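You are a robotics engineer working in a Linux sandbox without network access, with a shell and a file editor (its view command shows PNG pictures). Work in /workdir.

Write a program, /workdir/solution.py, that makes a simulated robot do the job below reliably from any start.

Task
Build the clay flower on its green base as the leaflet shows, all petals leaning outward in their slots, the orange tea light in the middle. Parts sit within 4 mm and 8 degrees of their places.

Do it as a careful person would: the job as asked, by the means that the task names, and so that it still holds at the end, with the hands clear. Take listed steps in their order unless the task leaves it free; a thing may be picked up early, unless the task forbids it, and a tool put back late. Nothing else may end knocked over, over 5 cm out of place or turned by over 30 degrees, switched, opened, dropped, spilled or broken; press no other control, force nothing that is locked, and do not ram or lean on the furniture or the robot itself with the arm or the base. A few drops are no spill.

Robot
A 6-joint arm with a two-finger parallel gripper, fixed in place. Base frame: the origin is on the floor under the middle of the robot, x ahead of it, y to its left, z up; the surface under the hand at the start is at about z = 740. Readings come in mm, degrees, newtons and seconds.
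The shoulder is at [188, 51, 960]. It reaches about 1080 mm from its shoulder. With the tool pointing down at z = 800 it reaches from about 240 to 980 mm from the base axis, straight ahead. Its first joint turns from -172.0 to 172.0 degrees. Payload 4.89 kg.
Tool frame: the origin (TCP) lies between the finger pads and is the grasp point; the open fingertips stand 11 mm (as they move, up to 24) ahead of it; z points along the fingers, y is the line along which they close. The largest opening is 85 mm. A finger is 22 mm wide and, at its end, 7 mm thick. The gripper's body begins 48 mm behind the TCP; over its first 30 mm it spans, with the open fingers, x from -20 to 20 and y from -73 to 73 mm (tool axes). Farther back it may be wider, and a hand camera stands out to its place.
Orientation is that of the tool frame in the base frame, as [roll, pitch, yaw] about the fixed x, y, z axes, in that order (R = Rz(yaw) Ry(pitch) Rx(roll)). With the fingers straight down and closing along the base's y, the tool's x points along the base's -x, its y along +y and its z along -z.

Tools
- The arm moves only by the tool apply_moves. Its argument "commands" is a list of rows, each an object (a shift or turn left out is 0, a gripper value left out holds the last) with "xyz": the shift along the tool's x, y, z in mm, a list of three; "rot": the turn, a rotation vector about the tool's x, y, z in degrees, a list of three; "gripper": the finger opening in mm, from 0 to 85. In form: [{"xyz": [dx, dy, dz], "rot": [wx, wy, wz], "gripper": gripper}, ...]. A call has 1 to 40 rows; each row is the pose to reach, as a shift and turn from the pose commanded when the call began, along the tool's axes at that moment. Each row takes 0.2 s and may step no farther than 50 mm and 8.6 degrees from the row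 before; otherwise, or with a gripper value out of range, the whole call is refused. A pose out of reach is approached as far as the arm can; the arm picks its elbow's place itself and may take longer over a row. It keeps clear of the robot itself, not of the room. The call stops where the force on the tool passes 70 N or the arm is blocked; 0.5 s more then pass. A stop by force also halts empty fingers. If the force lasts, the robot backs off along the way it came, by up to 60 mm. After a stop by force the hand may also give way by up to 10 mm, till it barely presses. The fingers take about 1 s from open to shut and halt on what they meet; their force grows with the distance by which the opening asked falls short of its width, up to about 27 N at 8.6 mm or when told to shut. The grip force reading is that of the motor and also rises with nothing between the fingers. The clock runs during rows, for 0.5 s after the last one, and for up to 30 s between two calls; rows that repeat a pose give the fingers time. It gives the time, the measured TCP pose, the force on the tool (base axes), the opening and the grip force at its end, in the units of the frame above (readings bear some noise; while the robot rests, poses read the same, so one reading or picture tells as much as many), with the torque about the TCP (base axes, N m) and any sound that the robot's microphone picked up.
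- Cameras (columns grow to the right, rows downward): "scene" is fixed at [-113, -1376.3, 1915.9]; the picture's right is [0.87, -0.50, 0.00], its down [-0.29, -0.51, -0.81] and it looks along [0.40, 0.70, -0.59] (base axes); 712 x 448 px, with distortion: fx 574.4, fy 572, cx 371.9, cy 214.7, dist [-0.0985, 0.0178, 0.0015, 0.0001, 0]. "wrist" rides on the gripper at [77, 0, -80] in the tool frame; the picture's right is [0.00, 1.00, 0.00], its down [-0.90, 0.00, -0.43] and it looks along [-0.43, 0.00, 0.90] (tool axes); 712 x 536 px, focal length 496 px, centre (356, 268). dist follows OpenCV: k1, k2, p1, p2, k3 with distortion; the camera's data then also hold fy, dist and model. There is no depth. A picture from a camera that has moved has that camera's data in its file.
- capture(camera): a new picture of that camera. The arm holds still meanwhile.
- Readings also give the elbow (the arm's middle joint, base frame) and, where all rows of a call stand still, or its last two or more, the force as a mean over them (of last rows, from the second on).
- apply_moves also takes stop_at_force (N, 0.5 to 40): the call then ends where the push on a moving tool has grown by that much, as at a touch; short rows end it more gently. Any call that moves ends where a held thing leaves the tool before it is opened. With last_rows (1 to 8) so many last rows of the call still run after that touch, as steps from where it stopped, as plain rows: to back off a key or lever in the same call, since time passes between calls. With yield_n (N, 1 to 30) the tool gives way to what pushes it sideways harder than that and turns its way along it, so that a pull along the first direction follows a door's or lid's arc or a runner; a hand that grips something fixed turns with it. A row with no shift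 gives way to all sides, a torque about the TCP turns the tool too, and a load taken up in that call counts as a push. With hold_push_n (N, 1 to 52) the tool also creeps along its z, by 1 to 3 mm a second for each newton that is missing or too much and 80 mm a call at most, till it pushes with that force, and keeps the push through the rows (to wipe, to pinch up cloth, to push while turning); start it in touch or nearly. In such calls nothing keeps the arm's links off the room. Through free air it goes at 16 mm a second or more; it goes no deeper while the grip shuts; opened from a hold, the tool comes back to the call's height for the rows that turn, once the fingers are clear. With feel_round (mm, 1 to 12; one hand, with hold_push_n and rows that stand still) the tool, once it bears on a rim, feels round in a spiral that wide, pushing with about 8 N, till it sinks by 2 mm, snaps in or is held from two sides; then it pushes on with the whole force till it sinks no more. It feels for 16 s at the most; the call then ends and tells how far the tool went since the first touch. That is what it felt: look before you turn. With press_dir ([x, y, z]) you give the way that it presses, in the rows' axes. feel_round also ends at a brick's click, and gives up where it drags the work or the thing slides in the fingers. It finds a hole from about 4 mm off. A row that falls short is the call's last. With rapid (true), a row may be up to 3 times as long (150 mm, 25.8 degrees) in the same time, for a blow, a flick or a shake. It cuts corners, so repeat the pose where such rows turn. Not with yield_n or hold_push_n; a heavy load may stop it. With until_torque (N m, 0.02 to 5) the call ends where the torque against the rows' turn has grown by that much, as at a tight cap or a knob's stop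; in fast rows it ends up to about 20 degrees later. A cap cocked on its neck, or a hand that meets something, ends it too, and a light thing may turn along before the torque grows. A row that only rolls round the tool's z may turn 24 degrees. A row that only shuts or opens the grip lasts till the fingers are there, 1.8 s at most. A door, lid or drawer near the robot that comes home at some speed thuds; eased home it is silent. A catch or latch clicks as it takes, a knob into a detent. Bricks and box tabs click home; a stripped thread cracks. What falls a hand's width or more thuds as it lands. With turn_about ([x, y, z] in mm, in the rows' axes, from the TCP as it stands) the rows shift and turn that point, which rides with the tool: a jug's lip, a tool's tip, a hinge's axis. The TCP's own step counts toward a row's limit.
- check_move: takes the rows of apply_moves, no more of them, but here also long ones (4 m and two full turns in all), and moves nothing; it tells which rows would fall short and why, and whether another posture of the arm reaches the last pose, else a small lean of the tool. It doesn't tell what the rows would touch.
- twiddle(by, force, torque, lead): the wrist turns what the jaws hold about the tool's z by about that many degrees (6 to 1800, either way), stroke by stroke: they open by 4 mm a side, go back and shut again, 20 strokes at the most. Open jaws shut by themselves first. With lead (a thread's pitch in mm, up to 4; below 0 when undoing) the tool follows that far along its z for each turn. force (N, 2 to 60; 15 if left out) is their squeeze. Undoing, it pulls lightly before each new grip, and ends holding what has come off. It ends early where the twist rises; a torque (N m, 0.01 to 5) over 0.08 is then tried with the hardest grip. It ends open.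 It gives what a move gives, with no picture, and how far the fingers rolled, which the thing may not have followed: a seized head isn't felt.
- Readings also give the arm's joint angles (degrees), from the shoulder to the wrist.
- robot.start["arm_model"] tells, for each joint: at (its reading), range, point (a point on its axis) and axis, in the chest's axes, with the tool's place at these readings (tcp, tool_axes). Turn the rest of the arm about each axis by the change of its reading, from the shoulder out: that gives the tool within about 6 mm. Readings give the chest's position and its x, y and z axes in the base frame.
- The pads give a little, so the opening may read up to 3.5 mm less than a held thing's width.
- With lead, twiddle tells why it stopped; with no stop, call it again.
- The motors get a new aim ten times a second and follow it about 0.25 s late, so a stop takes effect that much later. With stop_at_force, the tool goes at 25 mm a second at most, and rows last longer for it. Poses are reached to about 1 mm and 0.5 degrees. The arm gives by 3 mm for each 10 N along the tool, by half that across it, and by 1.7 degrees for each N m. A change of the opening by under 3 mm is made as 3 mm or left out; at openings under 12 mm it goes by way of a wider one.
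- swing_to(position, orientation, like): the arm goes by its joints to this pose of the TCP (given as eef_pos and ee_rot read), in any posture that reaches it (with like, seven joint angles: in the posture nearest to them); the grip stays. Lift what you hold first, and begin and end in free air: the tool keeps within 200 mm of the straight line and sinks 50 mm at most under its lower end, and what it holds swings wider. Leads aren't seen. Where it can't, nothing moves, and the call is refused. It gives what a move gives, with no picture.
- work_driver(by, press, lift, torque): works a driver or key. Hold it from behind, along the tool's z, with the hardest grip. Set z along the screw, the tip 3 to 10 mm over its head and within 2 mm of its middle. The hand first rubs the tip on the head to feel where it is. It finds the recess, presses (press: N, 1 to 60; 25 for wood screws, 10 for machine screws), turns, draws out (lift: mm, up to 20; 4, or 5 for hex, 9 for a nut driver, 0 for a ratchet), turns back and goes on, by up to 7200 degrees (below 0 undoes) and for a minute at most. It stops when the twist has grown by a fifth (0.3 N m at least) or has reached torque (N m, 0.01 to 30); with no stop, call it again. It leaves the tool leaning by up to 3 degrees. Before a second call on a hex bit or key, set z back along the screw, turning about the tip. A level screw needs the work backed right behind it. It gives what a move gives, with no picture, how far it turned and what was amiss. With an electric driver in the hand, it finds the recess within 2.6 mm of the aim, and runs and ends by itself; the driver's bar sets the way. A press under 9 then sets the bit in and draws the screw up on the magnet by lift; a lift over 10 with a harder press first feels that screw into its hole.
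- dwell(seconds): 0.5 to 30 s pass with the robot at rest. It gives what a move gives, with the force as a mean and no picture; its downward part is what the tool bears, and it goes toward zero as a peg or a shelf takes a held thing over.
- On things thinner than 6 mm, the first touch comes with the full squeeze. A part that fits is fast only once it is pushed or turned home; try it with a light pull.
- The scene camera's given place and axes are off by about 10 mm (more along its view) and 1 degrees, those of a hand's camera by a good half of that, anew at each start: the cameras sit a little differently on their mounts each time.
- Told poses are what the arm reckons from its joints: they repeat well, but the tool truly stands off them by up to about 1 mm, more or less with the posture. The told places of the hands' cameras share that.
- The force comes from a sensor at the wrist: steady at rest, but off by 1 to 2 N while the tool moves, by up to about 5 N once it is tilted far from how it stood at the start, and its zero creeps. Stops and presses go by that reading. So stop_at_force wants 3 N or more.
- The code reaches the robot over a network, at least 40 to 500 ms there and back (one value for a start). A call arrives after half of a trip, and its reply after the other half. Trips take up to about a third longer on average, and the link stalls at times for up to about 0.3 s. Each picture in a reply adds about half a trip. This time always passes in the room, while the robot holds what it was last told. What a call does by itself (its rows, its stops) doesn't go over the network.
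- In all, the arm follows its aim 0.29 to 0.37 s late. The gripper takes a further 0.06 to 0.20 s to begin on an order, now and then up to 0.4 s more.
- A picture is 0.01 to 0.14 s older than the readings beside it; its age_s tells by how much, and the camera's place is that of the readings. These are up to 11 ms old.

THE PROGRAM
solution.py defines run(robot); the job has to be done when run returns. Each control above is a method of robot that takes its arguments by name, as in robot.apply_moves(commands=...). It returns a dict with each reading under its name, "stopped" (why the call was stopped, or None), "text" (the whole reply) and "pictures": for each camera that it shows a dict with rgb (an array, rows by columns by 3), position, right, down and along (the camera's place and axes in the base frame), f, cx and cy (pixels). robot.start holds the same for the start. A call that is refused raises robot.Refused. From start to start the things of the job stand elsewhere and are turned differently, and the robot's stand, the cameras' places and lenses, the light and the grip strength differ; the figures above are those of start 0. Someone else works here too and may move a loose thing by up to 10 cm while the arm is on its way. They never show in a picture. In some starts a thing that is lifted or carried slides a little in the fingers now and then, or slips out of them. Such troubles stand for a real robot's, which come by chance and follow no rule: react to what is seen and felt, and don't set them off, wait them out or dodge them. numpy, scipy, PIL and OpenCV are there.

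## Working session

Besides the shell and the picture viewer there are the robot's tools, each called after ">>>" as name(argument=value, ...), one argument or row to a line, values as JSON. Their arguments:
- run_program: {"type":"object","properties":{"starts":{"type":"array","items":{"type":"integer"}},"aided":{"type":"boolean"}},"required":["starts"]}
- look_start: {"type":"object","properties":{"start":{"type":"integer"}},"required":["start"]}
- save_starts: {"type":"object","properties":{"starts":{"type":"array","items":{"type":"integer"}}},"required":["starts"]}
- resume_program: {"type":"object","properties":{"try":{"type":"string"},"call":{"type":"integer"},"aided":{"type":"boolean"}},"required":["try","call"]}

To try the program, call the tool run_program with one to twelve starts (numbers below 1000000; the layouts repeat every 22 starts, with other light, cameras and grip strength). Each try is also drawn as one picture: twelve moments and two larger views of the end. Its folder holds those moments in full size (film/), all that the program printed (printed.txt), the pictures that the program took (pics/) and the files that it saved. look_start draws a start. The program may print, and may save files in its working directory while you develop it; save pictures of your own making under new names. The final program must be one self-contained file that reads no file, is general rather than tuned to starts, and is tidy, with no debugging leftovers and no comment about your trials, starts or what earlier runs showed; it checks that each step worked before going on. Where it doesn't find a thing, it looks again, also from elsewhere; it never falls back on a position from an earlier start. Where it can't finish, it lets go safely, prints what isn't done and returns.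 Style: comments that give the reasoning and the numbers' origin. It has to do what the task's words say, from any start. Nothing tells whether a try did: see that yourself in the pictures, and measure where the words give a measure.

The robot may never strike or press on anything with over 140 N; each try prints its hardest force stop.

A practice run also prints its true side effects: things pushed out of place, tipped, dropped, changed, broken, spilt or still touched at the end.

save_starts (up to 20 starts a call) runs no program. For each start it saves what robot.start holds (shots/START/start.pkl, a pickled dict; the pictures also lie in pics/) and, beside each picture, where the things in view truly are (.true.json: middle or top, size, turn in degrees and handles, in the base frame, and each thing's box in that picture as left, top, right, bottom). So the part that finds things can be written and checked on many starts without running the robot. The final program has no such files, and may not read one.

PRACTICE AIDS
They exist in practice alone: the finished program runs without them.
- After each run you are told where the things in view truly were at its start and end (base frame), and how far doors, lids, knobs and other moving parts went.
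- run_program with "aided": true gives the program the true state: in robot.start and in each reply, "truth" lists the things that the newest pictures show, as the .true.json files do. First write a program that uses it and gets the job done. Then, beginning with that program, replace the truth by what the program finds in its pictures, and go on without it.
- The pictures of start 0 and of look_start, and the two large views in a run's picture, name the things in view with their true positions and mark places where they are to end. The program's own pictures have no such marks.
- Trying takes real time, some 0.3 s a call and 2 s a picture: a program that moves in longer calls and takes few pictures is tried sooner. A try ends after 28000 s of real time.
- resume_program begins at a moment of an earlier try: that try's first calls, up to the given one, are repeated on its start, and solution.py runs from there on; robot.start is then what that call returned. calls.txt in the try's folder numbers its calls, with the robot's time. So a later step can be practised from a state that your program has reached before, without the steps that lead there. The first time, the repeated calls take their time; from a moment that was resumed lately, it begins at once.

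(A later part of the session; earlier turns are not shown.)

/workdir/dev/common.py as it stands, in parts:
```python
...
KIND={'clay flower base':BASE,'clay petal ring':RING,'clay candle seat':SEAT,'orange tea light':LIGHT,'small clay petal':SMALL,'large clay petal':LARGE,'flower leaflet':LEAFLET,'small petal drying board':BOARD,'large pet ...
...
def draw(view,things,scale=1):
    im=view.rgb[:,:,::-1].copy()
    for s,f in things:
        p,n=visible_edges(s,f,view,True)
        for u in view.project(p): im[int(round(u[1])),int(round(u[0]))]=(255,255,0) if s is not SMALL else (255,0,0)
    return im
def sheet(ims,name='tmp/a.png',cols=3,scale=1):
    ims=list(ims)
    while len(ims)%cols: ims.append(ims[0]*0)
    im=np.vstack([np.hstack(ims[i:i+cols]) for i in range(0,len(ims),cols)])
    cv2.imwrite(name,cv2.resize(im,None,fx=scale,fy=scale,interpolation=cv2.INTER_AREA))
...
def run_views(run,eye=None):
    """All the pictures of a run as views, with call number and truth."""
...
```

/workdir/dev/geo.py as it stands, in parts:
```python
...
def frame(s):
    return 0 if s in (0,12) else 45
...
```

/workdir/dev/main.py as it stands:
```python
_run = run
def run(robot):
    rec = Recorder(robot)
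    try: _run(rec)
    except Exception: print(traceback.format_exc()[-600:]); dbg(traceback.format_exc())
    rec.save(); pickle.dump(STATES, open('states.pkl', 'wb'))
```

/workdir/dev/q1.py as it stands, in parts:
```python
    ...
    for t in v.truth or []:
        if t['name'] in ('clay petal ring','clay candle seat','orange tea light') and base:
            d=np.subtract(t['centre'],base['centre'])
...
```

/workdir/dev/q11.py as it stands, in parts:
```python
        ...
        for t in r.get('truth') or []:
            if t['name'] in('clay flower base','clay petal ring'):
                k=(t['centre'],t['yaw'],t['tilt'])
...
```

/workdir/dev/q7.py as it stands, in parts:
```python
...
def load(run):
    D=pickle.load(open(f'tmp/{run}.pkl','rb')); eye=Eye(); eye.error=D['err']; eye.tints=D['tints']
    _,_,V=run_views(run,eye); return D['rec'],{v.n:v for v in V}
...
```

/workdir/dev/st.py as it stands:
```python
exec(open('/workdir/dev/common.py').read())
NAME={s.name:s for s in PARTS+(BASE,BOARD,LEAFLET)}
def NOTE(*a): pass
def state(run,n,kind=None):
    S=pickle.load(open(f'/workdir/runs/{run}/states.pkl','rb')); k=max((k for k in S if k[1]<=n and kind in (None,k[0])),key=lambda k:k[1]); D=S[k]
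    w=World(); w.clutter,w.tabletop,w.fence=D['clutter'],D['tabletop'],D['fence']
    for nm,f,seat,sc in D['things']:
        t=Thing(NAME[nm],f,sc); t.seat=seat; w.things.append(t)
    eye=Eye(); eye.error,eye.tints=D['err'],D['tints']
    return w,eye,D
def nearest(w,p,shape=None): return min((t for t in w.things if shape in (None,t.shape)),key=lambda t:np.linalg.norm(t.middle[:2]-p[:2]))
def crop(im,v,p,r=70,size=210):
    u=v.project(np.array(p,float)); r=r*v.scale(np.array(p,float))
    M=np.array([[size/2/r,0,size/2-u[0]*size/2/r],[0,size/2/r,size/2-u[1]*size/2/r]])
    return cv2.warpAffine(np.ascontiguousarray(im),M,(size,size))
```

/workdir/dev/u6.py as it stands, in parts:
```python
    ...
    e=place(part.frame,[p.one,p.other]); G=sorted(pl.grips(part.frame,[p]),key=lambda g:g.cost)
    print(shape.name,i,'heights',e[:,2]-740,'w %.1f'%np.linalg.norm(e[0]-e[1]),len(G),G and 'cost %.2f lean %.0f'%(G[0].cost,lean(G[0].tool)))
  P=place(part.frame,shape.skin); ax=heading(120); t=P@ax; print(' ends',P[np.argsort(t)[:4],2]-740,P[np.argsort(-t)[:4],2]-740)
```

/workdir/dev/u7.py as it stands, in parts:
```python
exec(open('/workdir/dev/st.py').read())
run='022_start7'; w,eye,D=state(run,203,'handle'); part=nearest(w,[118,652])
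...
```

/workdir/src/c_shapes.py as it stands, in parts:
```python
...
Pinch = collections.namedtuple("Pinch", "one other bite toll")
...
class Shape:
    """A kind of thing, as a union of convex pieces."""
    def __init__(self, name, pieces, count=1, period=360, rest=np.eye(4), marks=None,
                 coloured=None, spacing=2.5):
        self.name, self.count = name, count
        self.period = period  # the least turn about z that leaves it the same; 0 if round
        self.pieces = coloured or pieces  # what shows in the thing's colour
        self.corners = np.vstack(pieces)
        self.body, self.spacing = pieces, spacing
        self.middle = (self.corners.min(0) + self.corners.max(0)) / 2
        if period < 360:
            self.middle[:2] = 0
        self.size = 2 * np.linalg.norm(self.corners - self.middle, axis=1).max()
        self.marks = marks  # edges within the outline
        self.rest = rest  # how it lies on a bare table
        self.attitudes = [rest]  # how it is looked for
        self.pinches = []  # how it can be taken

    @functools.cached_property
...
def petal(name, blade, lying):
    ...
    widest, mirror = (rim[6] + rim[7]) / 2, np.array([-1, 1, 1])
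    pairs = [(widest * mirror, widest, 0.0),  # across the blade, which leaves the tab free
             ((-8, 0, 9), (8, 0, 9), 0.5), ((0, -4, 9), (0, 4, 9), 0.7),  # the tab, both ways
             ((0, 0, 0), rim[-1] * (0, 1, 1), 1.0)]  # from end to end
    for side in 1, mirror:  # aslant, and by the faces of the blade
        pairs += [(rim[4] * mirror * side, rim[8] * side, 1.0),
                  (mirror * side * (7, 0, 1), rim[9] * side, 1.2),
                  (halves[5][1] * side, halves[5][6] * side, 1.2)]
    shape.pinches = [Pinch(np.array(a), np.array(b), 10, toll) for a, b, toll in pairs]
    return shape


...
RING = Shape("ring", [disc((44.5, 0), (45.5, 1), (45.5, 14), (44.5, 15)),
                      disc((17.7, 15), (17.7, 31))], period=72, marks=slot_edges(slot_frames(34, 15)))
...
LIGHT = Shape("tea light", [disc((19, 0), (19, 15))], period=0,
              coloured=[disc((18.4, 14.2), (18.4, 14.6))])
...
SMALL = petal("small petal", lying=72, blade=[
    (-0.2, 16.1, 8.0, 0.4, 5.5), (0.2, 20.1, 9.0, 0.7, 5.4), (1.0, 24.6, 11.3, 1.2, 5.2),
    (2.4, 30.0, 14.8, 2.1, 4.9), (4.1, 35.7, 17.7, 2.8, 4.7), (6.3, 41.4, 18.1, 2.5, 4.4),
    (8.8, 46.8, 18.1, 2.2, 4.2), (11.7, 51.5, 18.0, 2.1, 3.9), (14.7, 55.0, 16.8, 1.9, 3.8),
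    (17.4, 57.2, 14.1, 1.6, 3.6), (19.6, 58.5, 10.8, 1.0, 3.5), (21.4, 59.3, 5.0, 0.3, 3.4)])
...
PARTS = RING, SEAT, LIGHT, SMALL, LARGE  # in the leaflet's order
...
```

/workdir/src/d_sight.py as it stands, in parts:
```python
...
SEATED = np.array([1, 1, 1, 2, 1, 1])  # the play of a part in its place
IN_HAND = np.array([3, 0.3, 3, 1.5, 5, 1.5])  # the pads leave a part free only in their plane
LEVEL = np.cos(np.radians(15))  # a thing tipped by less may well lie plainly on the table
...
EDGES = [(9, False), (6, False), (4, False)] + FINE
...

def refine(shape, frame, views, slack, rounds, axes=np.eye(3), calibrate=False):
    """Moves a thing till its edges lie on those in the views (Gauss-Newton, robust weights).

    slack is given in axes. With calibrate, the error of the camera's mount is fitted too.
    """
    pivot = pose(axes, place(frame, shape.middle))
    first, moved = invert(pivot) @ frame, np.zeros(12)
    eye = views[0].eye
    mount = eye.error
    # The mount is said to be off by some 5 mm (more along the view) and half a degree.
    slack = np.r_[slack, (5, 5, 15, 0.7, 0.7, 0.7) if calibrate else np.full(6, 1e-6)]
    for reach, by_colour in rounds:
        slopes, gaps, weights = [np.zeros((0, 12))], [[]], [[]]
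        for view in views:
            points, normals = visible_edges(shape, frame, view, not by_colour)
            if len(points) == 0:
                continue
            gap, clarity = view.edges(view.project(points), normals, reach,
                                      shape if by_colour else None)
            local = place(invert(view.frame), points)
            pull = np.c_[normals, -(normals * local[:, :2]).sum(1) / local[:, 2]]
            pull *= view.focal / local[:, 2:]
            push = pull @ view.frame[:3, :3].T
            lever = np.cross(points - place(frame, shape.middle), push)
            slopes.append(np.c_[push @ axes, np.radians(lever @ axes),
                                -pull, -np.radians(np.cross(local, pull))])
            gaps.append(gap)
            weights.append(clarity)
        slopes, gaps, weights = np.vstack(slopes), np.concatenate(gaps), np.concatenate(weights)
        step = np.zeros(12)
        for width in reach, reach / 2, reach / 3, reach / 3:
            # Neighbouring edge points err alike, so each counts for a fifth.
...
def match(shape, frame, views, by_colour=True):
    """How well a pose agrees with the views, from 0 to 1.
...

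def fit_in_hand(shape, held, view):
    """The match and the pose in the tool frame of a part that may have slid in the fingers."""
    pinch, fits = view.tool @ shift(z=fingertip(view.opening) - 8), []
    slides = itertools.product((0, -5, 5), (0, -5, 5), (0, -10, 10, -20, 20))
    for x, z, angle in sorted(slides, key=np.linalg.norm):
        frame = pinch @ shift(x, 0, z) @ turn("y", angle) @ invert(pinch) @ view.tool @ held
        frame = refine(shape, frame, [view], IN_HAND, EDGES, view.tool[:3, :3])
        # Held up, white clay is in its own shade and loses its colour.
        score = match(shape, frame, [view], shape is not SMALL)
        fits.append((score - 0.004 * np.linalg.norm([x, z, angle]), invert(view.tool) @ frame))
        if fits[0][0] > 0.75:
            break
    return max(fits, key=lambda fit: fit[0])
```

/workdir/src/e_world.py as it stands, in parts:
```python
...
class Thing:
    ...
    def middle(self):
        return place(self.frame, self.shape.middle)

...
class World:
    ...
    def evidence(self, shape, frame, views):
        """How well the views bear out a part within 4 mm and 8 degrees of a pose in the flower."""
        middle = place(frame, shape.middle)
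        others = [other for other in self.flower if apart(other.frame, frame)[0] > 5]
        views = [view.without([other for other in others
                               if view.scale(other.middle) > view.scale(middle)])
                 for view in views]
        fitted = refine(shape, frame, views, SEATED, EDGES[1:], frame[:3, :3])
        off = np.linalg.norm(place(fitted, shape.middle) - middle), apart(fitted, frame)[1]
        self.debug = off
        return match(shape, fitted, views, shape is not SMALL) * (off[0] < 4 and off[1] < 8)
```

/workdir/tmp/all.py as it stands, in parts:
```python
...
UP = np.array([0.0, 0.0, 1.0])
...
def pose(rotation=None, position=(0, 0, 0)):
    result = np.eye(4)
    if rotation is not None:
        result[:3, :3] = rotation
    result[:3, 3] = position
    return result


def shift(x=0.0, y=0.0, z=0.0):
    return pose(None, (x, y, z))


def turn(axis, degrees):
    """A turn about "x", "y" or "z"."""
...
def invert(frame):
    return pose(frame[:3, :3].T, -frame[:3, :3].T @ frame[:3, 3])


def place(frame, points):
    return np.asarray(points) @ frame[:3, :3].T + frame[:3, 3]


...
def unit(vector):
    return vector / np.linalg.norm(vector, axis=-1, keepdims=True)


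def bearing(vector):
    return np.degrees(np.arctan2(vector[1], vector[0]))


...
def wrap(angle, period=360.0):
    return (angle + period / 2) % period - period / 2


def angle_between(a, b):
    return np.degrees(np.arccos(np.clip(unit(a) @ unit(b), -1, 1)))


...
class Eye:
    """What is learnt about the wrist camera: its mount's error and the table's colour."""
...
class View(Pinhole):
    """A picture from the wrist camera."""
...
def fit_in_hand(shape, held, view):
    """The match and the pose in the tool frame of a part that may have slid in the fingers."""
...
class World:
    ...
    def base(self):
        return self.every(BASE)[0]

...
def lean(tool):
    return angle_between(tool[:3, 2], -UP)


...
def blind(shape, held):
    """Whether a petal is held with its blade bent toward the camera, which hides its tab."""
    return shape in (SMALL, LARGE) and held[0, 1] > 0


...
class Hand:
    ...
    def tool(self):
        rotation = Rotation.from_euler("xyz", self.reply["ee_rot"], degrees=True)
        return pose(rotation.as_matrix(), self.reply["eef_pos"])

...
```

```bash
cd /workdir && cat > dev/u8.py <<'EOF'
"""truth of held part and ring at hover pictures: u8.py RUN n..."""
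exec(open('/workdir/dev/st.py').read())
run=sys.argv[1]; w,eye,D=state(run,int(sys.argv[2])); _,log,V=run_views(run,eye); ims=[]
print('base est',w.base.frame[:3,3],bearing(w.base.frame[:3,0]))
for n in map(int,sys.argv[2:]):
    v=[v for v in V if v.n>n and v.opening<50 and np.linalg.norm((v.tool[:3,3]-w.base.middle)[:2])<110 and v.tool[2,3]<930][0]
    print(v.n,'tool',v.tool[:3,3],'lean %.0f'%lean(v.tool),'camz %.2f'%v.tool[2,0],'yawY %.1f'%bearing(v.tool[:3,1]),'y tilt %.1f'%np.degrees(v.tool[2,1]))
    for t in v.truth:
        if t['name'] in('clay petal ring','clay flower base','clay candle seat') or t['centre'][2]>815 and 'leaf' not in t['name']: print('   ',t['name'],t['centre'],t['yaw'],t['tilt'])
    im=draw(v,[(p.shape,p.frame) for p in w.flower if p.shape is not SMALL]); cv2.putText(im,str(v.n),(5,25),0,.8,(255,255,255),2); ims.append(im)
sheet(ims,cols=2,scale=.9)
EOF
sed -n '/^#238/,/^#330/p' runs/023_start17/dbg.txt | grep -v "parts\|insert" | cut -c1-140; python3 dev/u8.py 023_start17 238 262 282 315
```

```text
#238 t489 choose ('small petal', [810.0, 576.0, 744.0], 'tilt', '72', 'score 0.88')
   before [ 0.4  -0.05 -0.16] 0.91
#245 t510 take True toll 0.0 cost 1.02 lean 45 cam 0.7 width 36.1/36.1 open 56
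   held fit: d [-1.82 -0.62  0.81] rot [ 0.08 -0.7  -1.39] edge 0.47>0.78 score 0.78 w 35.6
   there 0.72 [-0.1   0.24 -0.  ] 
   base [-0.03  0.03 -0.09] 0.83
   ring [-0.17  0.13 -1.56] 0.86
#267 t553 inspect 
   held fit: d [0.43 0.08 0.28] rot [-0.   -0.1   0.59] edge 0.72>0.77 score 0.77 w 35.6
   there 0.68 [-0.05  0.38 -0.  ] 
   base [-0.01 -0.15 -0.03] 0.84
   ring [ 0.55  0.07 -1.03] 0.84
#287 t591 inspect 
   held fit: d [-0.62 -0.05  0.  ] rot [ 0.07 -0.03  0.13] edge 0.77>0.79 score 0.79 w 35.6
   there 0.71 [0.4  0.14 0.  ] 
#301 t617 build_in HOLDING
#307 t636 set_down ([809.0, 577.0, 744.0], {'tolerance': inf})
   base [-0.17 -0.12 -0.09] 0.81
   ring [ 0.48 -0.08 -0.96] 0.87
#314 t648 inspect 
#320 t662 choose ('small petal', [810.0, 578.0, 744.0], 'tilt', '72', 'score 0.91')
   before [0.38 0.08 0.23] 0.88
#327 t680 take True toll 0.0 cost 1.02 lean 45 cam 0.7 width 36.1/36.1 open 56
   held fit: d [-0.27 -0.15 -0.2 ] rot [-0.4   0.81 -0.15] edge 0.86>0.88 score 0.88 w 36.1
   there 0.69 [ 0.03  0.39 -0.  ] 
#336 t704 build_in 7
   base [-0.07 -0.04 -0.04] 0.79
   ring [ 0.67 -0.29 -1.58] 0.88
#341 t712 inspect 
#347 t722 choose ('small petal', [477.0, 550.0, 744.0], 'tilt', '72', 'score 0.83')
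   before [0.41 0.05 0.14] 0.90
#353 t740 take True toll 0.0 cost 0.90 lean 40 cam 0.6 width 36.1/36.1 open 56
   held fit: d [-0.03 -0.1  -0.3 ] rot [-0.04  0.54  0.12] edge 0.89>0.89 score 0.89 w 36.1
   there 0.58 [-0.09 -0.06 -0.  ] 
#363 t768 build_in 8
   base [ 0.16  0.04 -0.16] 0.78
#369 t779 inspect 
#375 t792 choose ('large petal', [276.0, 731.0, 744.0], 'tilt', '52', 'score 0.82')
   before [ 0.52 -0.24 -0.33] 0.82
#382 t810 take True toll 0.0 cost 0.68 lean 40 cam 0.6 width 51.7/51.9 open 72
   held fit: d [ 0.92 -0.24  0.67] rot [-0.65 -1.11 -0.84] edge 0.64>0.88 score 0.84 w 51.9
   there 0.55 [-0.33  0.27  0.  ] 
#391 t831 build_in 9
   base [ 0.05 -0.05 -0.1 ] 0.85
#397 t838 inspect 
#403 t852 choose ('large petal', [545.0, 722.0, 743.0], 'tilt', '52', 'score 0.83')
   before [0.37 0.19 0.24] 0.88
#408 t865 take True toll 0.0 cost 0.74 lean 40 cam 0.6 width 51.7/51.9 open 72
   held fit: d [-0.26  0.01 -0.26] rot [ 0.19 -0.17 -0.14] edge 0.87>0.89 score 0.89 w 51.9
   there 0.61 [-0.32 -0.13 -0.  ] 
#417 t886 build_in 10
   base [-0.03 -0.11  0.07] 0.82
#423 t894 inspect 
#429 t906 choose ('large petal', [182.0, 947.0, 743.0], 'tilt', '52', 'score 0.89')
   before [0.69 0.06 0.08] 0.90
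#435 t923 take True toll 0.0 cost 0.78 lean 35 cam 0.6 width 51.7/51.9 open 72
   held fit: d [ 0.25 -0.3   0.19] rot [-0.07  0.8  -0.15] edge 0.86>0.89 score 0.87 w 51.9
   there 0.59 [-0.31  0.27  0.  ] 
#444 t944 build_in 11
   base [ 0.01 -0.31 -0.14] 0.79
#450 t953 inspect 
#456 t965 choose ('large petal', [115.0, 913.0, 743.0], 'tilt', '52', 'score 0.83')
   before [-0.1   0.09  0.12] 0.67
#461 t981 take True toll 0.0 cost 0.31 lean 5 cam -0.1 width 51.7/51.7 open 72
#467 t996 set_down ([126.0, 775.0, 743.0], {'tolerance': 12})
#473 t1007 choose ('large petal', [127.0, 775.0, 743.0], 'tilt', '51', 'score 0.88')
   before [ 0.17 -0.07 -0.09] 0.81
#480 t1024 take True toll 0.0 cost 0.65 lean 40 cam 0.6 width 51.7/51.9 open 72
   held fit: d [0.23 0.17 0.52] rot [ 0.13 -0.42  0.17] edge 0.85>0.89 score 0.88 w 51.9
   there 0.65 [ 0.03 -0.3   0.  ] 
#489 t1047 build_in 12
   base [-0.05 -0.29 -0.08] 0.79
#495 t1058 inspect 
#501 t1070 choose ('large petal', [265.0, 850.0, 755.0], 'tilt', '36', 'score 0.85')
   before [-0.03  0.21  0.15] 0.88
#507 t1084 take True toll 0.0 cost 2.17 lean 5 cam -0.0 width 51.7/51.7 open 72
#513 t1100 set_down ([224.0, 775.0, 744.0], {'tolerance': 12})
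#520 t1108 choose ('large petal', [225.0, 775.0, 743.0], 'tilt', '52', 'score 0.83')
   before [0.19 0.24 0.3 ] 0.89
#527 t1122 take True toll 0.0 cost 0.67 lean 40 cam 0.6 width 51.7/51.9 open 72
   held fit: d [-0.64  0.32 -2.12] rot [-1.76 -0.4   0.27] edge 0.35>0.78 score 0.77 w 51.7
   there 0.60 [-0.03 -0.13 -0.  ] 
#536 t1147 build_in 13
   base [ 0.08 -0.09  0.08] 0.80
#542 t1158 inspect 
base est [140.47 603.09 740.01] -8.552848615976705
249 tool [168.1 589.  873.6] lean 27 camz -0.46 yawY 62.3 y tilt 0.3
    clay flower base [141.0, 604.0, 756.0] -80.0 0
    clay petal ring [139.0, 603.0, 776.0] 134.0 0
    clay candle seat [139.0, 603.0, 793.0] 115.0 0
    small clay petal [179.0, 582.0, 841.0] -123.0 4
270 tool [167.2 589.6 873.8] lean 27 camz -0.45 yawY 60.7 y tilt 0.9
    clay flower base [141.0, 604.0, 756.0] -80.0 0
    clay petal ring [139.0, 604.0, 776.0] 134.0 0
    clay candle seat [139.0, 603.0, 793.0] 114.0 0
    small clay petal [178.0, 583.0, 841.0] -125.0 2
290 tool [167.7 590.2 874. ] lean 27 camz -0.45 yawY 61.9 y tilt 0.6
    clay flower base [141.0, 604.0, 756.0] -80.0 0
    clay petal ring [140.0, 604.0, 776.0] 135.0 0
    clay candle seat [139.0, 603.0, 793.0] 115.0 0
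    small clay petal [178.0, 583.0, 841.0] -125.0 2
331 tool [168.5 589.2 873.4] lean 27 camz -0.45 yawY 62.9 y tilt -0.1
    clay flower base [141.0, 604.0, 756.0] -80.0 0
    clay petal ring [140.0, 604.0, 776.0] 135.0 0
    clay candle seat [139.0, 603.0, 793.0] 115.0 0
    small clay petal [178.0, 584.0, 841.0] -117.0 0
```

View /workdir/tmp/a.png

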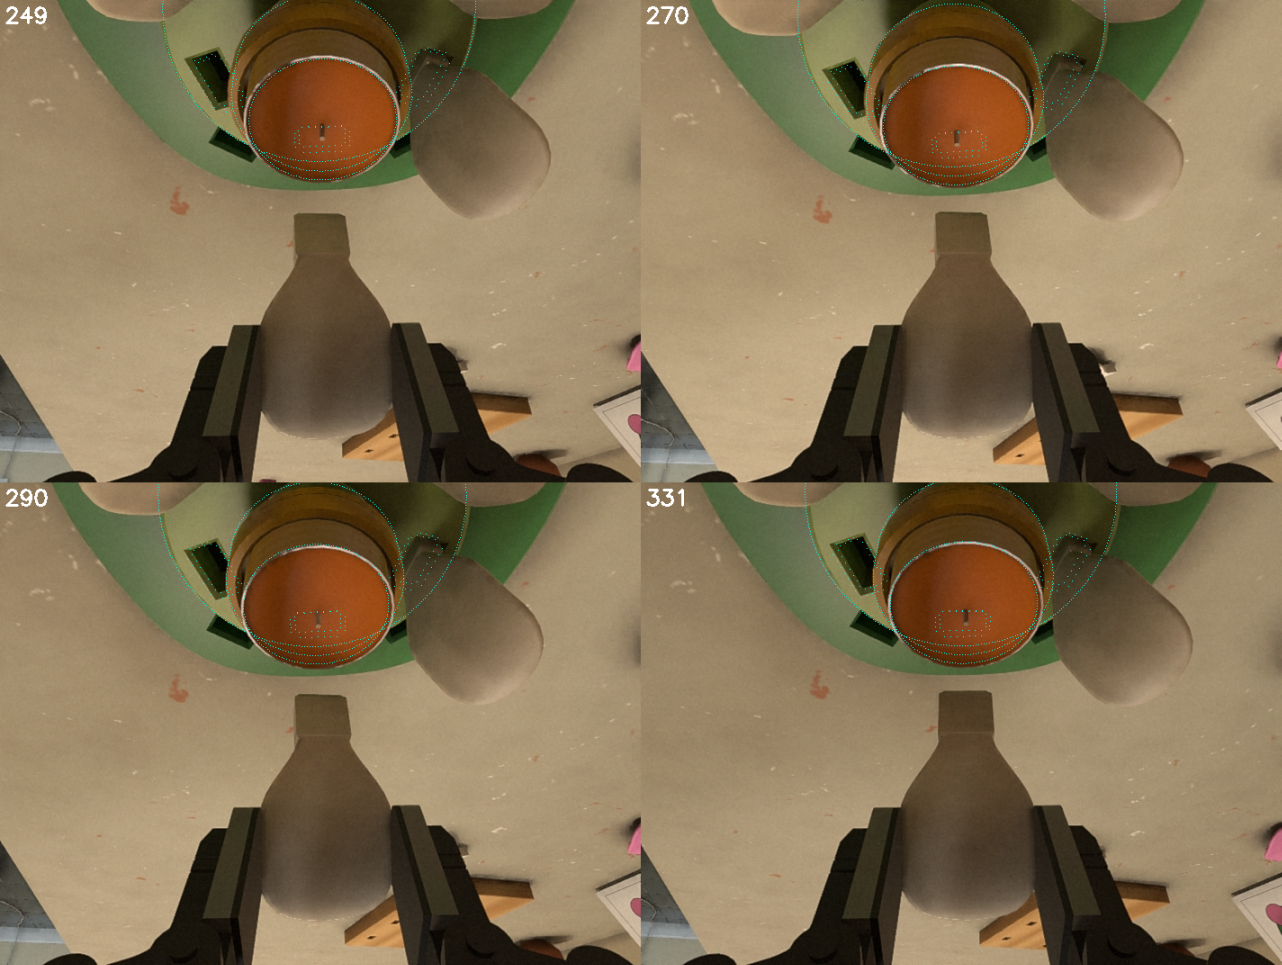

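```bash
cd /workdir && cat > dev/u9.py <<'EOF'
"""dataset of in-hand pictures: u9.py RUNS -> tmp/hand_*.pkl"""
exec(open('/workdir/dev/st.py').read())
def tool_of(r): return pose(Rotation.from_euler('xyz',r['ee_rot'],degrees=True).as_matrix(),r['eef_pos'])
for run in sys.argv[1:]:
    w,eye,D=state(run,200); _,log,V=run_views(run,eye); out=[]; B=w.base.middle
    for v in V:
        if v.opening>60 or v.opening<20 or np.linalg.norm((v.tool[:3,3]-B)[:2])>125 or v.tool[2,3]>930: continue
        k=max(i for i in range(v.n) if log[i][0]=='apply_moves' and log[i][1]['commands'][0].get('gripper',99)<60 and log[i][2]['grip_force']>10 and len(log[i][1]['commands'])==4)
        T=tool_of(log[k][2]); w,_,_=state(run,k,'handle'); part=min((t for t in w.things if t.shape in PARTS and t.seat is None),key=lambda t:np.linalg.norm(t.middle-T[:3,3]))
        held=invert(T)@part.frame; p=part.shape.pinches[0]; held[1,3]-=place(held,[p.one,p.other])[:,1].mean()
        c=place(v.tool@held,part.shape.middle); t=min((t for t in v.truth if KIND.get(t['name']) is part.shape),key=lambda t:np.linalg.norm(c-t['centre']),default=None)
        if t is None or np.linalg.norm(c-t['centre'])>15: continue
        out.append(dict(n=v.n,shape=part.shape.name,held=held,truth=t,pic=log[v.n-1][2]['pictures']['wrist'],tool=v.tool,opening=v.opening))
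    pickle.dump(dict(data=out,err=eye.error,tints=eye.tints),open(f'tmp/hand_{run}.pkl','wb')); print(run,len(out))
EOF
python3 dev/u9.py 021_start7 021_start13 021_start16 021_start21 022_start7 023_start8 023_start10 023_start13 023_start17 023_start20
cat > dev/u10.py <<'EOF'
exec(open('/workdir/dev/st.py').read())
def hand_data():
  for f in sorted(glob.glob('tmp/hand_*.pkl')):
    D=pickle.load(open(f,'rb')); eye=Eye(); eye.error,eye.tints=D['err'],D['tints']
    for d in D['data']:
        v=View(dict(d['pic'],rgb=cv2.imdecode(d['pic']['rgb'],1)),d['tool'],d['opening'],eye); yield f[9:-4],d,NAME[d['shape']],v
if __name__=='__main__':
  E=collections.defaultdict(list)
  for run,d,s,v in hand_data():
    sc,h=fit_in_hand(s,d['held'],v); F=v.tool@h; t=d['truth']; P=v.tool@d['held']
    e=F[:3,:3].T@(place(F,s.middle)-t['centre']); yaw=wrap(bearing(F[:3,0])-t['yaw']-36*(s is RING),s.period or 1e-9); tilt=angle_between(F[:3,2],UP)-t['tilt']
    E[s.name].append(np.r_[e,yaw,tilt,sc])
    if abs(yaw)>2.2 or abs(tilt)>2.2 or np.abs(e).max()>2.2 or sc<0.7: print(run,d['n'],s.name,e,'yaw %.1f tilt %.1f (%d) sc %.2f'%(yaw,tilt,t['tilt'],sc),'prior yaw %.1f'%wrap(bearing(P[:3,0])-t['yaw']-36*(s is RING),s.period or 1e-9),'blind'*int(blind(s,h)))
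  for k,e in E.items(): print(k,len(e),'mean',np.mean(e,0),'sd',np.std(e,0))
EOF
python3 dev/u10.py
```

```text
021_start7 7
021_start13 11
021_start16 13
021_start21 13
022_start7 7
023_start8 17
023_start10 11
023_start13 13
023_start17 16
023_start20 13
021_start13 203 small petal [0.49 1.22 1.  ] yaw 4.1 tilt -0.2 (2) sc 0.81 prior yaw 3.1 
021_start16 404 large petal [ 0.51 -0.61  0.28] yaw -2.2 tilt -0.9 (3) sc 0.84 prior yaw -2.2 
021_start21 136 tea light [-0.56 -1.21  2.24] yaw 0.0 tilt 0.4 (0) sc 0.93 prior yaw 0.0 
022_start7 212 large petal [ 1.23  1.1  -1.35] yaw -4.1 tilt -2.7 (4) sc 0.56 prior yaw -3.1 
023_start10 143 tea light [-0.89 -1.94  3.06] yaw 0.0 tilt -0.3 (1) sc 0.92 prior yaw 0.0 
023_start10 162 tea light [-1.07 -3.25  4.71] yaw -0.0 tilt -2.9 (9) sc 0.89 prior yaw -0.0 
023_start10 181 tea light [-0.91 -2.35  3.88] yaw -0.0 tilt -1.3 (4) sc 0.94 prior yaw 0.0 
023_start10 223 tea light [-0.12 -0.92  1.28] yaw 0.0 tilt 0.5 (0) sc 0.63 prior yaw -0.0 
023_start17 219 small petal [-1.22 -1.3   0.58] yaw 4.7 tilt -2.0 (3) sc 0.85 prior yaw 4.3 
023_start17 249 small petal [-0.63  0.98  0.68] yaw 6.8 tilt -3.2 (4) sc 0.78 prior yaw 5.6 
023_start17 270 small petal [-0.56  0.51  0.34] yaw 6.7 tilt -1.4 (2) sc 0.76 prior yaw 6.0 
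023_start17 290 small petal [-1.37  1.37  0.83] yaw 7.9 tilt -1.7 (2) sc 0.78 prior yaw 7.2 
023_start17 531 large petal [-0.56  1.15 -0.19] yaw -2.3 tilt -1.2 (3) sc 0.77 prior yaw -2.4 
023_start8 162 small petal [ 0.96 -1.04  0.49] yaw -8.8 tilt -3.6 (5) sc 0.68 prior yaw -7.7 
023_start8 183 small petal [ 0.54 -1.62  0.39] yaw -9.6 tilt -2.2 (3) sc 0.67 prior yaw -8.2 
023_start8 203 small petal [ 0.4  -1.69  0.67] yaw -9.7 tilt -1.5 (3) sc 0.66 prior yaw -8.5 
023_start8 244 small petal [ 0.02 -0.07 -0.11] yaw -0.1 tilt 2.3 (0) sc 0.90 prior yaw -0.2 
023_start8 296 small petal [ 0.95 -1.63  0.87] yaw -4.8 tilt -1.2 (3) sc 0.79 prior yaw -5.2 
023_start8 347 small petal [-0.74 -0.7   0.59] yaw 2.4 tilt -1.1 (2) sc 0.84 prior yaw 3.1 
023_start8 415 small petal [-0.39  0.58  1.08] yaw 5.5 tilt -0.6 (2) sc 0.89 prior yaw 4.6 
023_start8 434 small petal [-0.56  0.48  0.84] yaw 4.6 tilt -1.5 (3) sc 0.91 prior yaw 4.3 
023_start8 463 large petal [ 0.66 -0.46  0.35] yaw 1.8 tilt -0.6 (2) sc 0.68 prior yaw 1.2 
ring 9 mean [-0.09 -0.6   0.98  0.04  0.34  0.88] sd [0.81 0.94 0.35 0.3  0.42 0.01]
candle seat 9 mean [ 0.32 -0.05  0.61  0.    0.95  0.89] sd [0.64 0.79 0.26 0.   0.63 0.02]
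tea light 12 mean [-0.31 -1.3   2.03 -0.    0.02  0.89] sd [0.91 0.81 1.26 0.   1.12 0.09]
small petal 53 mean [ 0.08 -0.42  0.32  0.22  0.11  0.87] sd [0.71 0.89 0.48 3.25 1.2  0.06]
large petal 38 mean [ 0.16 -0.14  0.15 -0.07  0.12  0.85] sd [0.71 0.71 0.48 1.03 0.81 0.07]
```

```bash
cd /workdir && python3 - <<'EOF'
p='src/d_sight.py'; s=open(p).read()
s=s.replace('''def refine(shape, frame, views, slack, rounds, axes=np.eye(3), calibrate=False):
    """Moves a thing till its edges lie on those in the views (Gauss-Newton, robust weights).

    slack is given in axes. With calibrate, the error of the camera's mount is fitted too.
    """
    pivot = pose(axes, place(frame, shape.middle))
    first, moved = invert(pivot) @ frame, np.zeros(12)
''','''def refine(shape, frame, views, slack, rounds, pivot=None, calibrate=False):
    """Moves a thing till its edges lie on those in the views (Gauss-Newton, robust weights).

    slack is given in the frame pivot, or else in upright axes through the thing's middle. With
    calibrate, the error of the camera's mount is fitted too.
    """
    pivot = shift(*place(frame, shape.middle)) if pivot is None else pivot
    first, moved, axes = invert(pivot) @ frame, np.zeros(12), pivot[:3, :3]
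''')
s=s.replace("lever = np.cross(points - place(frame, shape.middle), push)","lever = np.cross(points - place(pivot, moved[:3]), push)")
s=s.replace("IN_HAND = np.array([3, 0.3, 3, 1.5, 5, 1.5])  # the pads leave a part free only in their plane",
"IN_HAND = np.array([3, 0.3, 3, 1, 5, 5])  # between the pads, a part can slide, swing and roll")
a=s.index('def fit_in_hand(')
s=s[:a]+'''def fit_in_hand(shape, held, view):
    """The match and the pose in the tool frame of a part that may have slid in the fingers."""
    # The pads touch the part along two lines; pivot lies between them, with z along them.
    along = unit(held[:3, :3] @ shape.grain * (1, 0, 1))
    pinch = shape.pinches[0]
    pivot = view.tool @ pose(np.c_[np.cross((0, 1, 0), along), (0, 1, 0), along],
                             place(held, (pinch.one + pinch.other) / 2))
    fits = []
    slides = itertools.product((0, -5, 5), (0, -5, 5), (0, -10, 10, -20, 20), (0, -8, 8))
    for x, z, swing, roll in sorted(slides, key=lambda slide: np.linalg.norm(slide[:3])):
        slid = pivot @ shift(x, 0, z) @ turn("y", swing) @ turn("z", roll)
        frame = refine(shape, slid @ invert(pivot) @ view.tool @ held, [view], IN_HAND, EDGES,
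                       pose(pivot[:3, :3], slid[:3, 3]))
        # Held up, white clay is in its own shade and loses its colour.
        score = match(shape, frame, [view], shape is not SMALL)
        fits.append((score - 0.003 * np.linalg.norm([x, z, swing]), invert(view.tool) @ frame))
        if len(fits) == 3 and max(fit[0] for fit in fits) > 0.8:
            break
    return max(fits, key=lambda fit: fit[0])
'''
open(p,'w').write(s)
p='src/e_world.py'; s=open(p).read()
s=s.replace("fitted = refine(shape, frame, views, SEATED, EDGES[1:], frame[:3, :3])","fitted = refine(shape, frame, views, SEATED, EDGES[1:], frame @ shift(*shape.middle))")
open(p,'w').write(s)
p='src/c_shapes.py'; s=open(p).read()
s=s.replace('''        self.pinches = []  # how it can be taken
''','''        self.pinches = []  # how it can be taken; the first is for building
        self.grain = UP  # the way that its sides run where the first pinch holds it
''')
s=s.replace('''    shape.pinches = [Pinch(np.array(a), np.array(b), 10, toll) for a, b, toll in pairs]
''','''    shape.pinches = [Pinch(np.array(a), np.array(b), 10, toll) for a, b, toll in pairs]
    shape.grain = unit((rim[7] - rim[4]) * (0, 1, 1))
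''')
open(p,'w').write(s)
EOF
time python3 dev/u10.py
cat > dev/u11.py <<'EOF'
exec(open('/workdir/dev/u10.py').read().split("if __name__")[0])
ims=[]
for run,d,s,v in hand_data():
    if s is LIGHT and len(ims)<8:
        sc,h=fit_in_hand(s,d['held'],v); ims.append(crop(draw(v,[(s,v.tool@h)]),v,place(v.tool@h,s.middle),30,320))
sheet(ims,cols=4)
EOF
python3 dev/u11.py
```

```text
021_start16 67 ring [-0.62  0.09  1.26] yaw 3.8 tilt 0.1 (1) sc 0.89 prior yaw 0.2 
021_start16 169 small petal [ 0.38  0.25 -0.09] yaw -2.2 tilt 2.3 (0) sc 0.93 prior yaw 0.0 
021_start21 81 ring [-0.79 -0.5   1.28] yaw 8.3 tilt 0.3 (0) sc 0.87 prior yaw 0.3 
021_start21 136 tea light [-0.39 -1.35  2.32] yaw -0.0 tilt 0.4 (0) sc 0.94 prior yaw 0.0 
021_start7 64 ring [-0.43 -0.73  1.4 ] yaw -8.0 tilt 0.5 (0) sc 0.88 prior yaw -0.2 
023_start10 74 ring [0.16 0.54 0.5 ] yaw -7.1 tilt -0.7 (1) sc 0.89 prior yaw 0.0 
023_start10 143 tea light [-0.77 -1.49  2.71] yaw 0.0 tilt -0.6 (1) sc 0.89 prior yaw 0.0 
023_start10 162 tea light [-1.43 -2.94  4.58] yaw 0.0 tilt -2.8 (9) sc 0.89 prior yaw -0.0 
023_start10 181 tea light [-0.91 -2.26  3.8 ] yaw 0.0 tilt -1.2 (4) sc 0.94 prior yaw 0.0 
023_start10 223 tea light [-0.16 -0.89  1.32] yaw -0.0 tilt 0.3 (0) sc 0.63 prior yaw -0.0 
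023_start13 66 ring [ 0.9  -1.62  0.51] yaw -8.3 tilt 1.1 (0) sc 0.86 prior yaw -0.1 
023_start13 186 small petal [ 1.11 -2.21 -0.11] yaw -0.4 tilt -0.1 (1) sc 0.89 prior yaw -0.1 
023_start17 74 ring [ 0.46 -0.71  0.68] yaw -8.3 tilt 0.5 (0) sc 0.88 prior yaw -0.5 
023_start17 249 small petal [-0.22  1.01  0.49] yaw 2.4 tilt -1.6 (4) sc 0.84 prior yaw 5.6 
023_start20 75 ring [ 0.39 -1.27  0.7 ] yaw 4.4 tilt 0.5 (0) sc 0.89 prior yaw 0.3 
023_start8 80 ring [-1.87  0.81  1.41] yaw -6.8 tilt 0.5 (0) sc 0.90 prior yaw 0.1 
023_start8 244 small petal [-0.21 -0.15 -0.12] yaw 2.8 tilt 2.6 (0) sc 0.90 prior yaw -0.2 
ring 9 mean [-0.1  -0.59  0.99 -2.41  0.39  0.88] sd [0.86 0.89 0.36 6.22 0.45 0.01]
candle seat 9 mean [ 0.35 -0.04  0.58  0.    0.86  0.89] sd [0.64 0.77 0.28 0.   0.77 0.02]
tea light 12 mean [-0.31 -1.28  1.99 -0.   -0.03  0.89] sd [0.9  0.72 1.17 0.   1.05 0.08]
small petal 53 mean [ 0.07 -0.41  0.32 -0.09  0.57  0.89] sd [0.66 0.84 0.43 0.97 0.75 0.03]
large petal 38 mean [ 0.14 -0.19  0.18 -0.02  0.41  0.86] sd [0.72 0.69 0.33 0.43 0.53 0.04]
real	0m39.729s
user	0m39.244s
sys	0m0.241s
```

View /workdir/tmp/a.png

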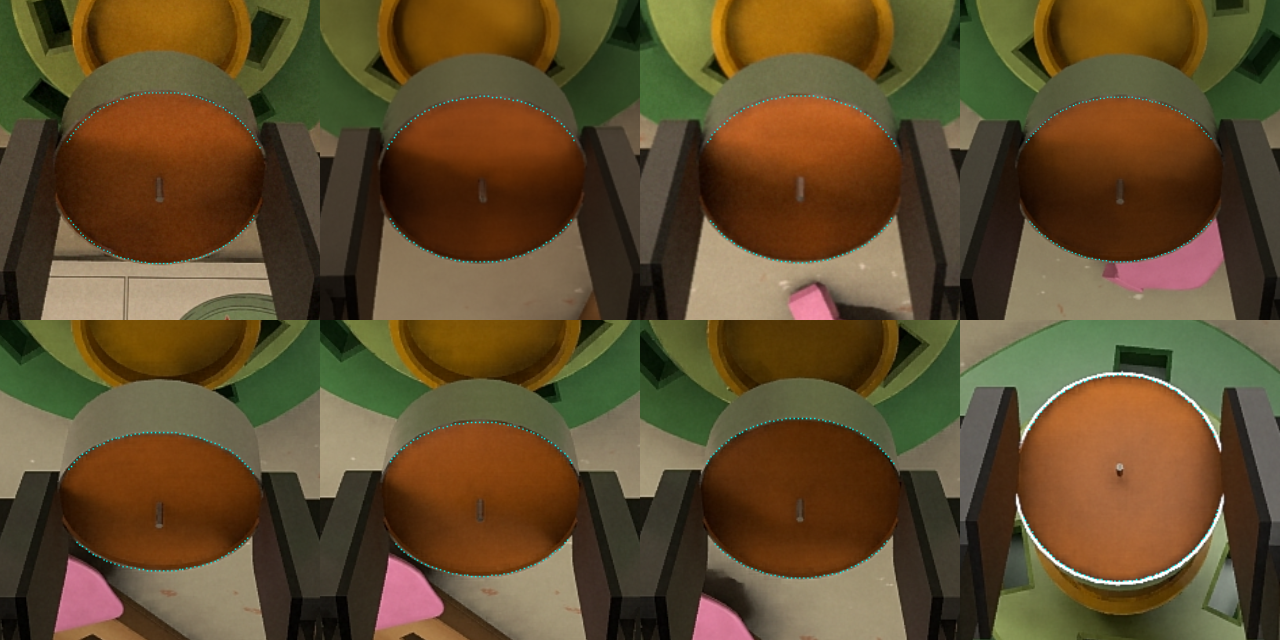

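```bash
cd /workdir && python3 - <<'EOF'
p='src/d_sight.py'; s=open(p).read()
s=s.replace('''    fits = []
    slides = itertools.product((0, -5, 5), (0, -5, 5), (0, -10, 10, -20, 20), (0, -8, 8))''','''    # It goes by edges alone: held up, a part is in its own shade, or before others of its colour.
    shape, fits = Shape(shape.name, shape.body, marks=shape.marks), []
    slides = itertools.product((0, -5, 5), (0, -5, 5), (0, -10, 10, -20, 20), (0, -8, 8))''')
s=s.replace('''        # Held up, white clay is in its own shade and loses its colour.
        score = match(shape, frame, [view], shape is not SMALL)
        fits.append((score - 0.003 * np.linalg.norm([x, z, swing]), invert(view.tool) @ frame))
''','''        score = match(shape, frame, [view], False) - 0.002 * np.linalg.norm([x, z, swing, roll / 2])
        fits.append((score, invert(view.tool) @ frame))
''')
open(p,'w').write(s)
EOF
time python3 dev/u10.py
```

```text
023_start10 162 tea light [-0.16  0.3   0.86] yaw 0.0 tilt -4.1 (9) sc 0.94 prior yaw -0.0 
023_start10 181 tea light [-0.14  0.54  0.52] yaw -0.0 tilt -3.5 (4) sc 0.95 prior yaw 0.0 
023_start13 186 small petal [ 1.11 -2.21 -0.11] yaw -0.4 tilt -0.1 (1) sc 0.89 prior yaw -0.1 
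023_start17 249 small petal [-0.22  1.01  0.49] yaw 2.4 tilt -1.6 (4) sc 0.84 prior yaw 5.6 
023_start8 244 small petal [-0.05 -0.07 -0.12] yaw 0.5 tilt 2.4 (0) sc 0.90 prior yaw -0.2 
ring 9 mean [-0.09 -0.59  1.    0.04  0.41  0.85] sd [0.8  0.93 0.33 0.3  0.5  0.02]
candle seat 9 mean [ 0.33 -0.04  0.59 -0.    0.87  0.97] sd [0.62 0.79 0.28 0.   0.77 0.01]
tea light 12 mean [ 0.24 -0.2   0.08  0.    0.47  0.93] sd [0.66 0.7  0.61 0.   2.03 0.02]
small petal 53 mean [ 0.07 -0.4   0.31 -0.04  0.52  0.88] sd [0.67 0.84 0.42 0.7  0.76 0.03]
large petal 38 mean [ 0.15 -0.2   0.19 -0.1   0.41  0.88] sd [0.72 0.69 0.33 0.5  0.59 0.03]
real	0m24.058s
user	0m23.486s
sys	0m0.194s
```

```bash
cd /workdir; ls; ls src dev; wc -l src/*.py; cat dev/mk.sh
```

```text
dbg.txt
dev
pics
runs
shots
solution.py
src
src_018
src_019
src_v1
start0
tmp
dev:
calib_tex.py
col.py
common.py
e1.py
e2.py
e3.py
e4.py
e5.py
e6.py
e7.py
fitpetal.py
geo.py
lib0.py
main.py
mk.sh
mkresume.py
moved.py
note.py
orth.py
p0.py
p1.py
p2.py
pics.py
q1.py
q10.py
q11.py
q2.py
q3.py
q4.py
q5.py
q6.py
q7.py
q8.py
q9.py
r1.py
r2.py
r3.py
r4.py
r5.py
r6.py
rep.py
rounds.py
rp.py
st.py
t1.py
t2.py
t3.py
t4.py
t5.py
t6.py
t7.py
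t8.py
t9.py
trace.py
u1.py
u10.py
u11.py
u2.py
u3.py
u4.py
u5.py
u6.py
u7.py
u8.py
u9.py

src:
a_head.py
b_arm.py
c_shapes.py
d_sight.py
e_world.py
f_space.py
g_plan.py
h_hand.py
i_scout.py
j_job.py
   92 src/a_head.py
   74 src/b_arm.py
  173 src/c_shapes.py
  425 src/d_sight.py
  286 src/e_world.py
  139 src/f_space.py
  182 src/g_plan.py
  120 src/h_hand.py
  160 src/i_scout.py
  246 src/j_job.py
 1897 total
cd /workdir; cat src/*.py dev/trace.py dev/note.py dev/main.py > solution.py
```

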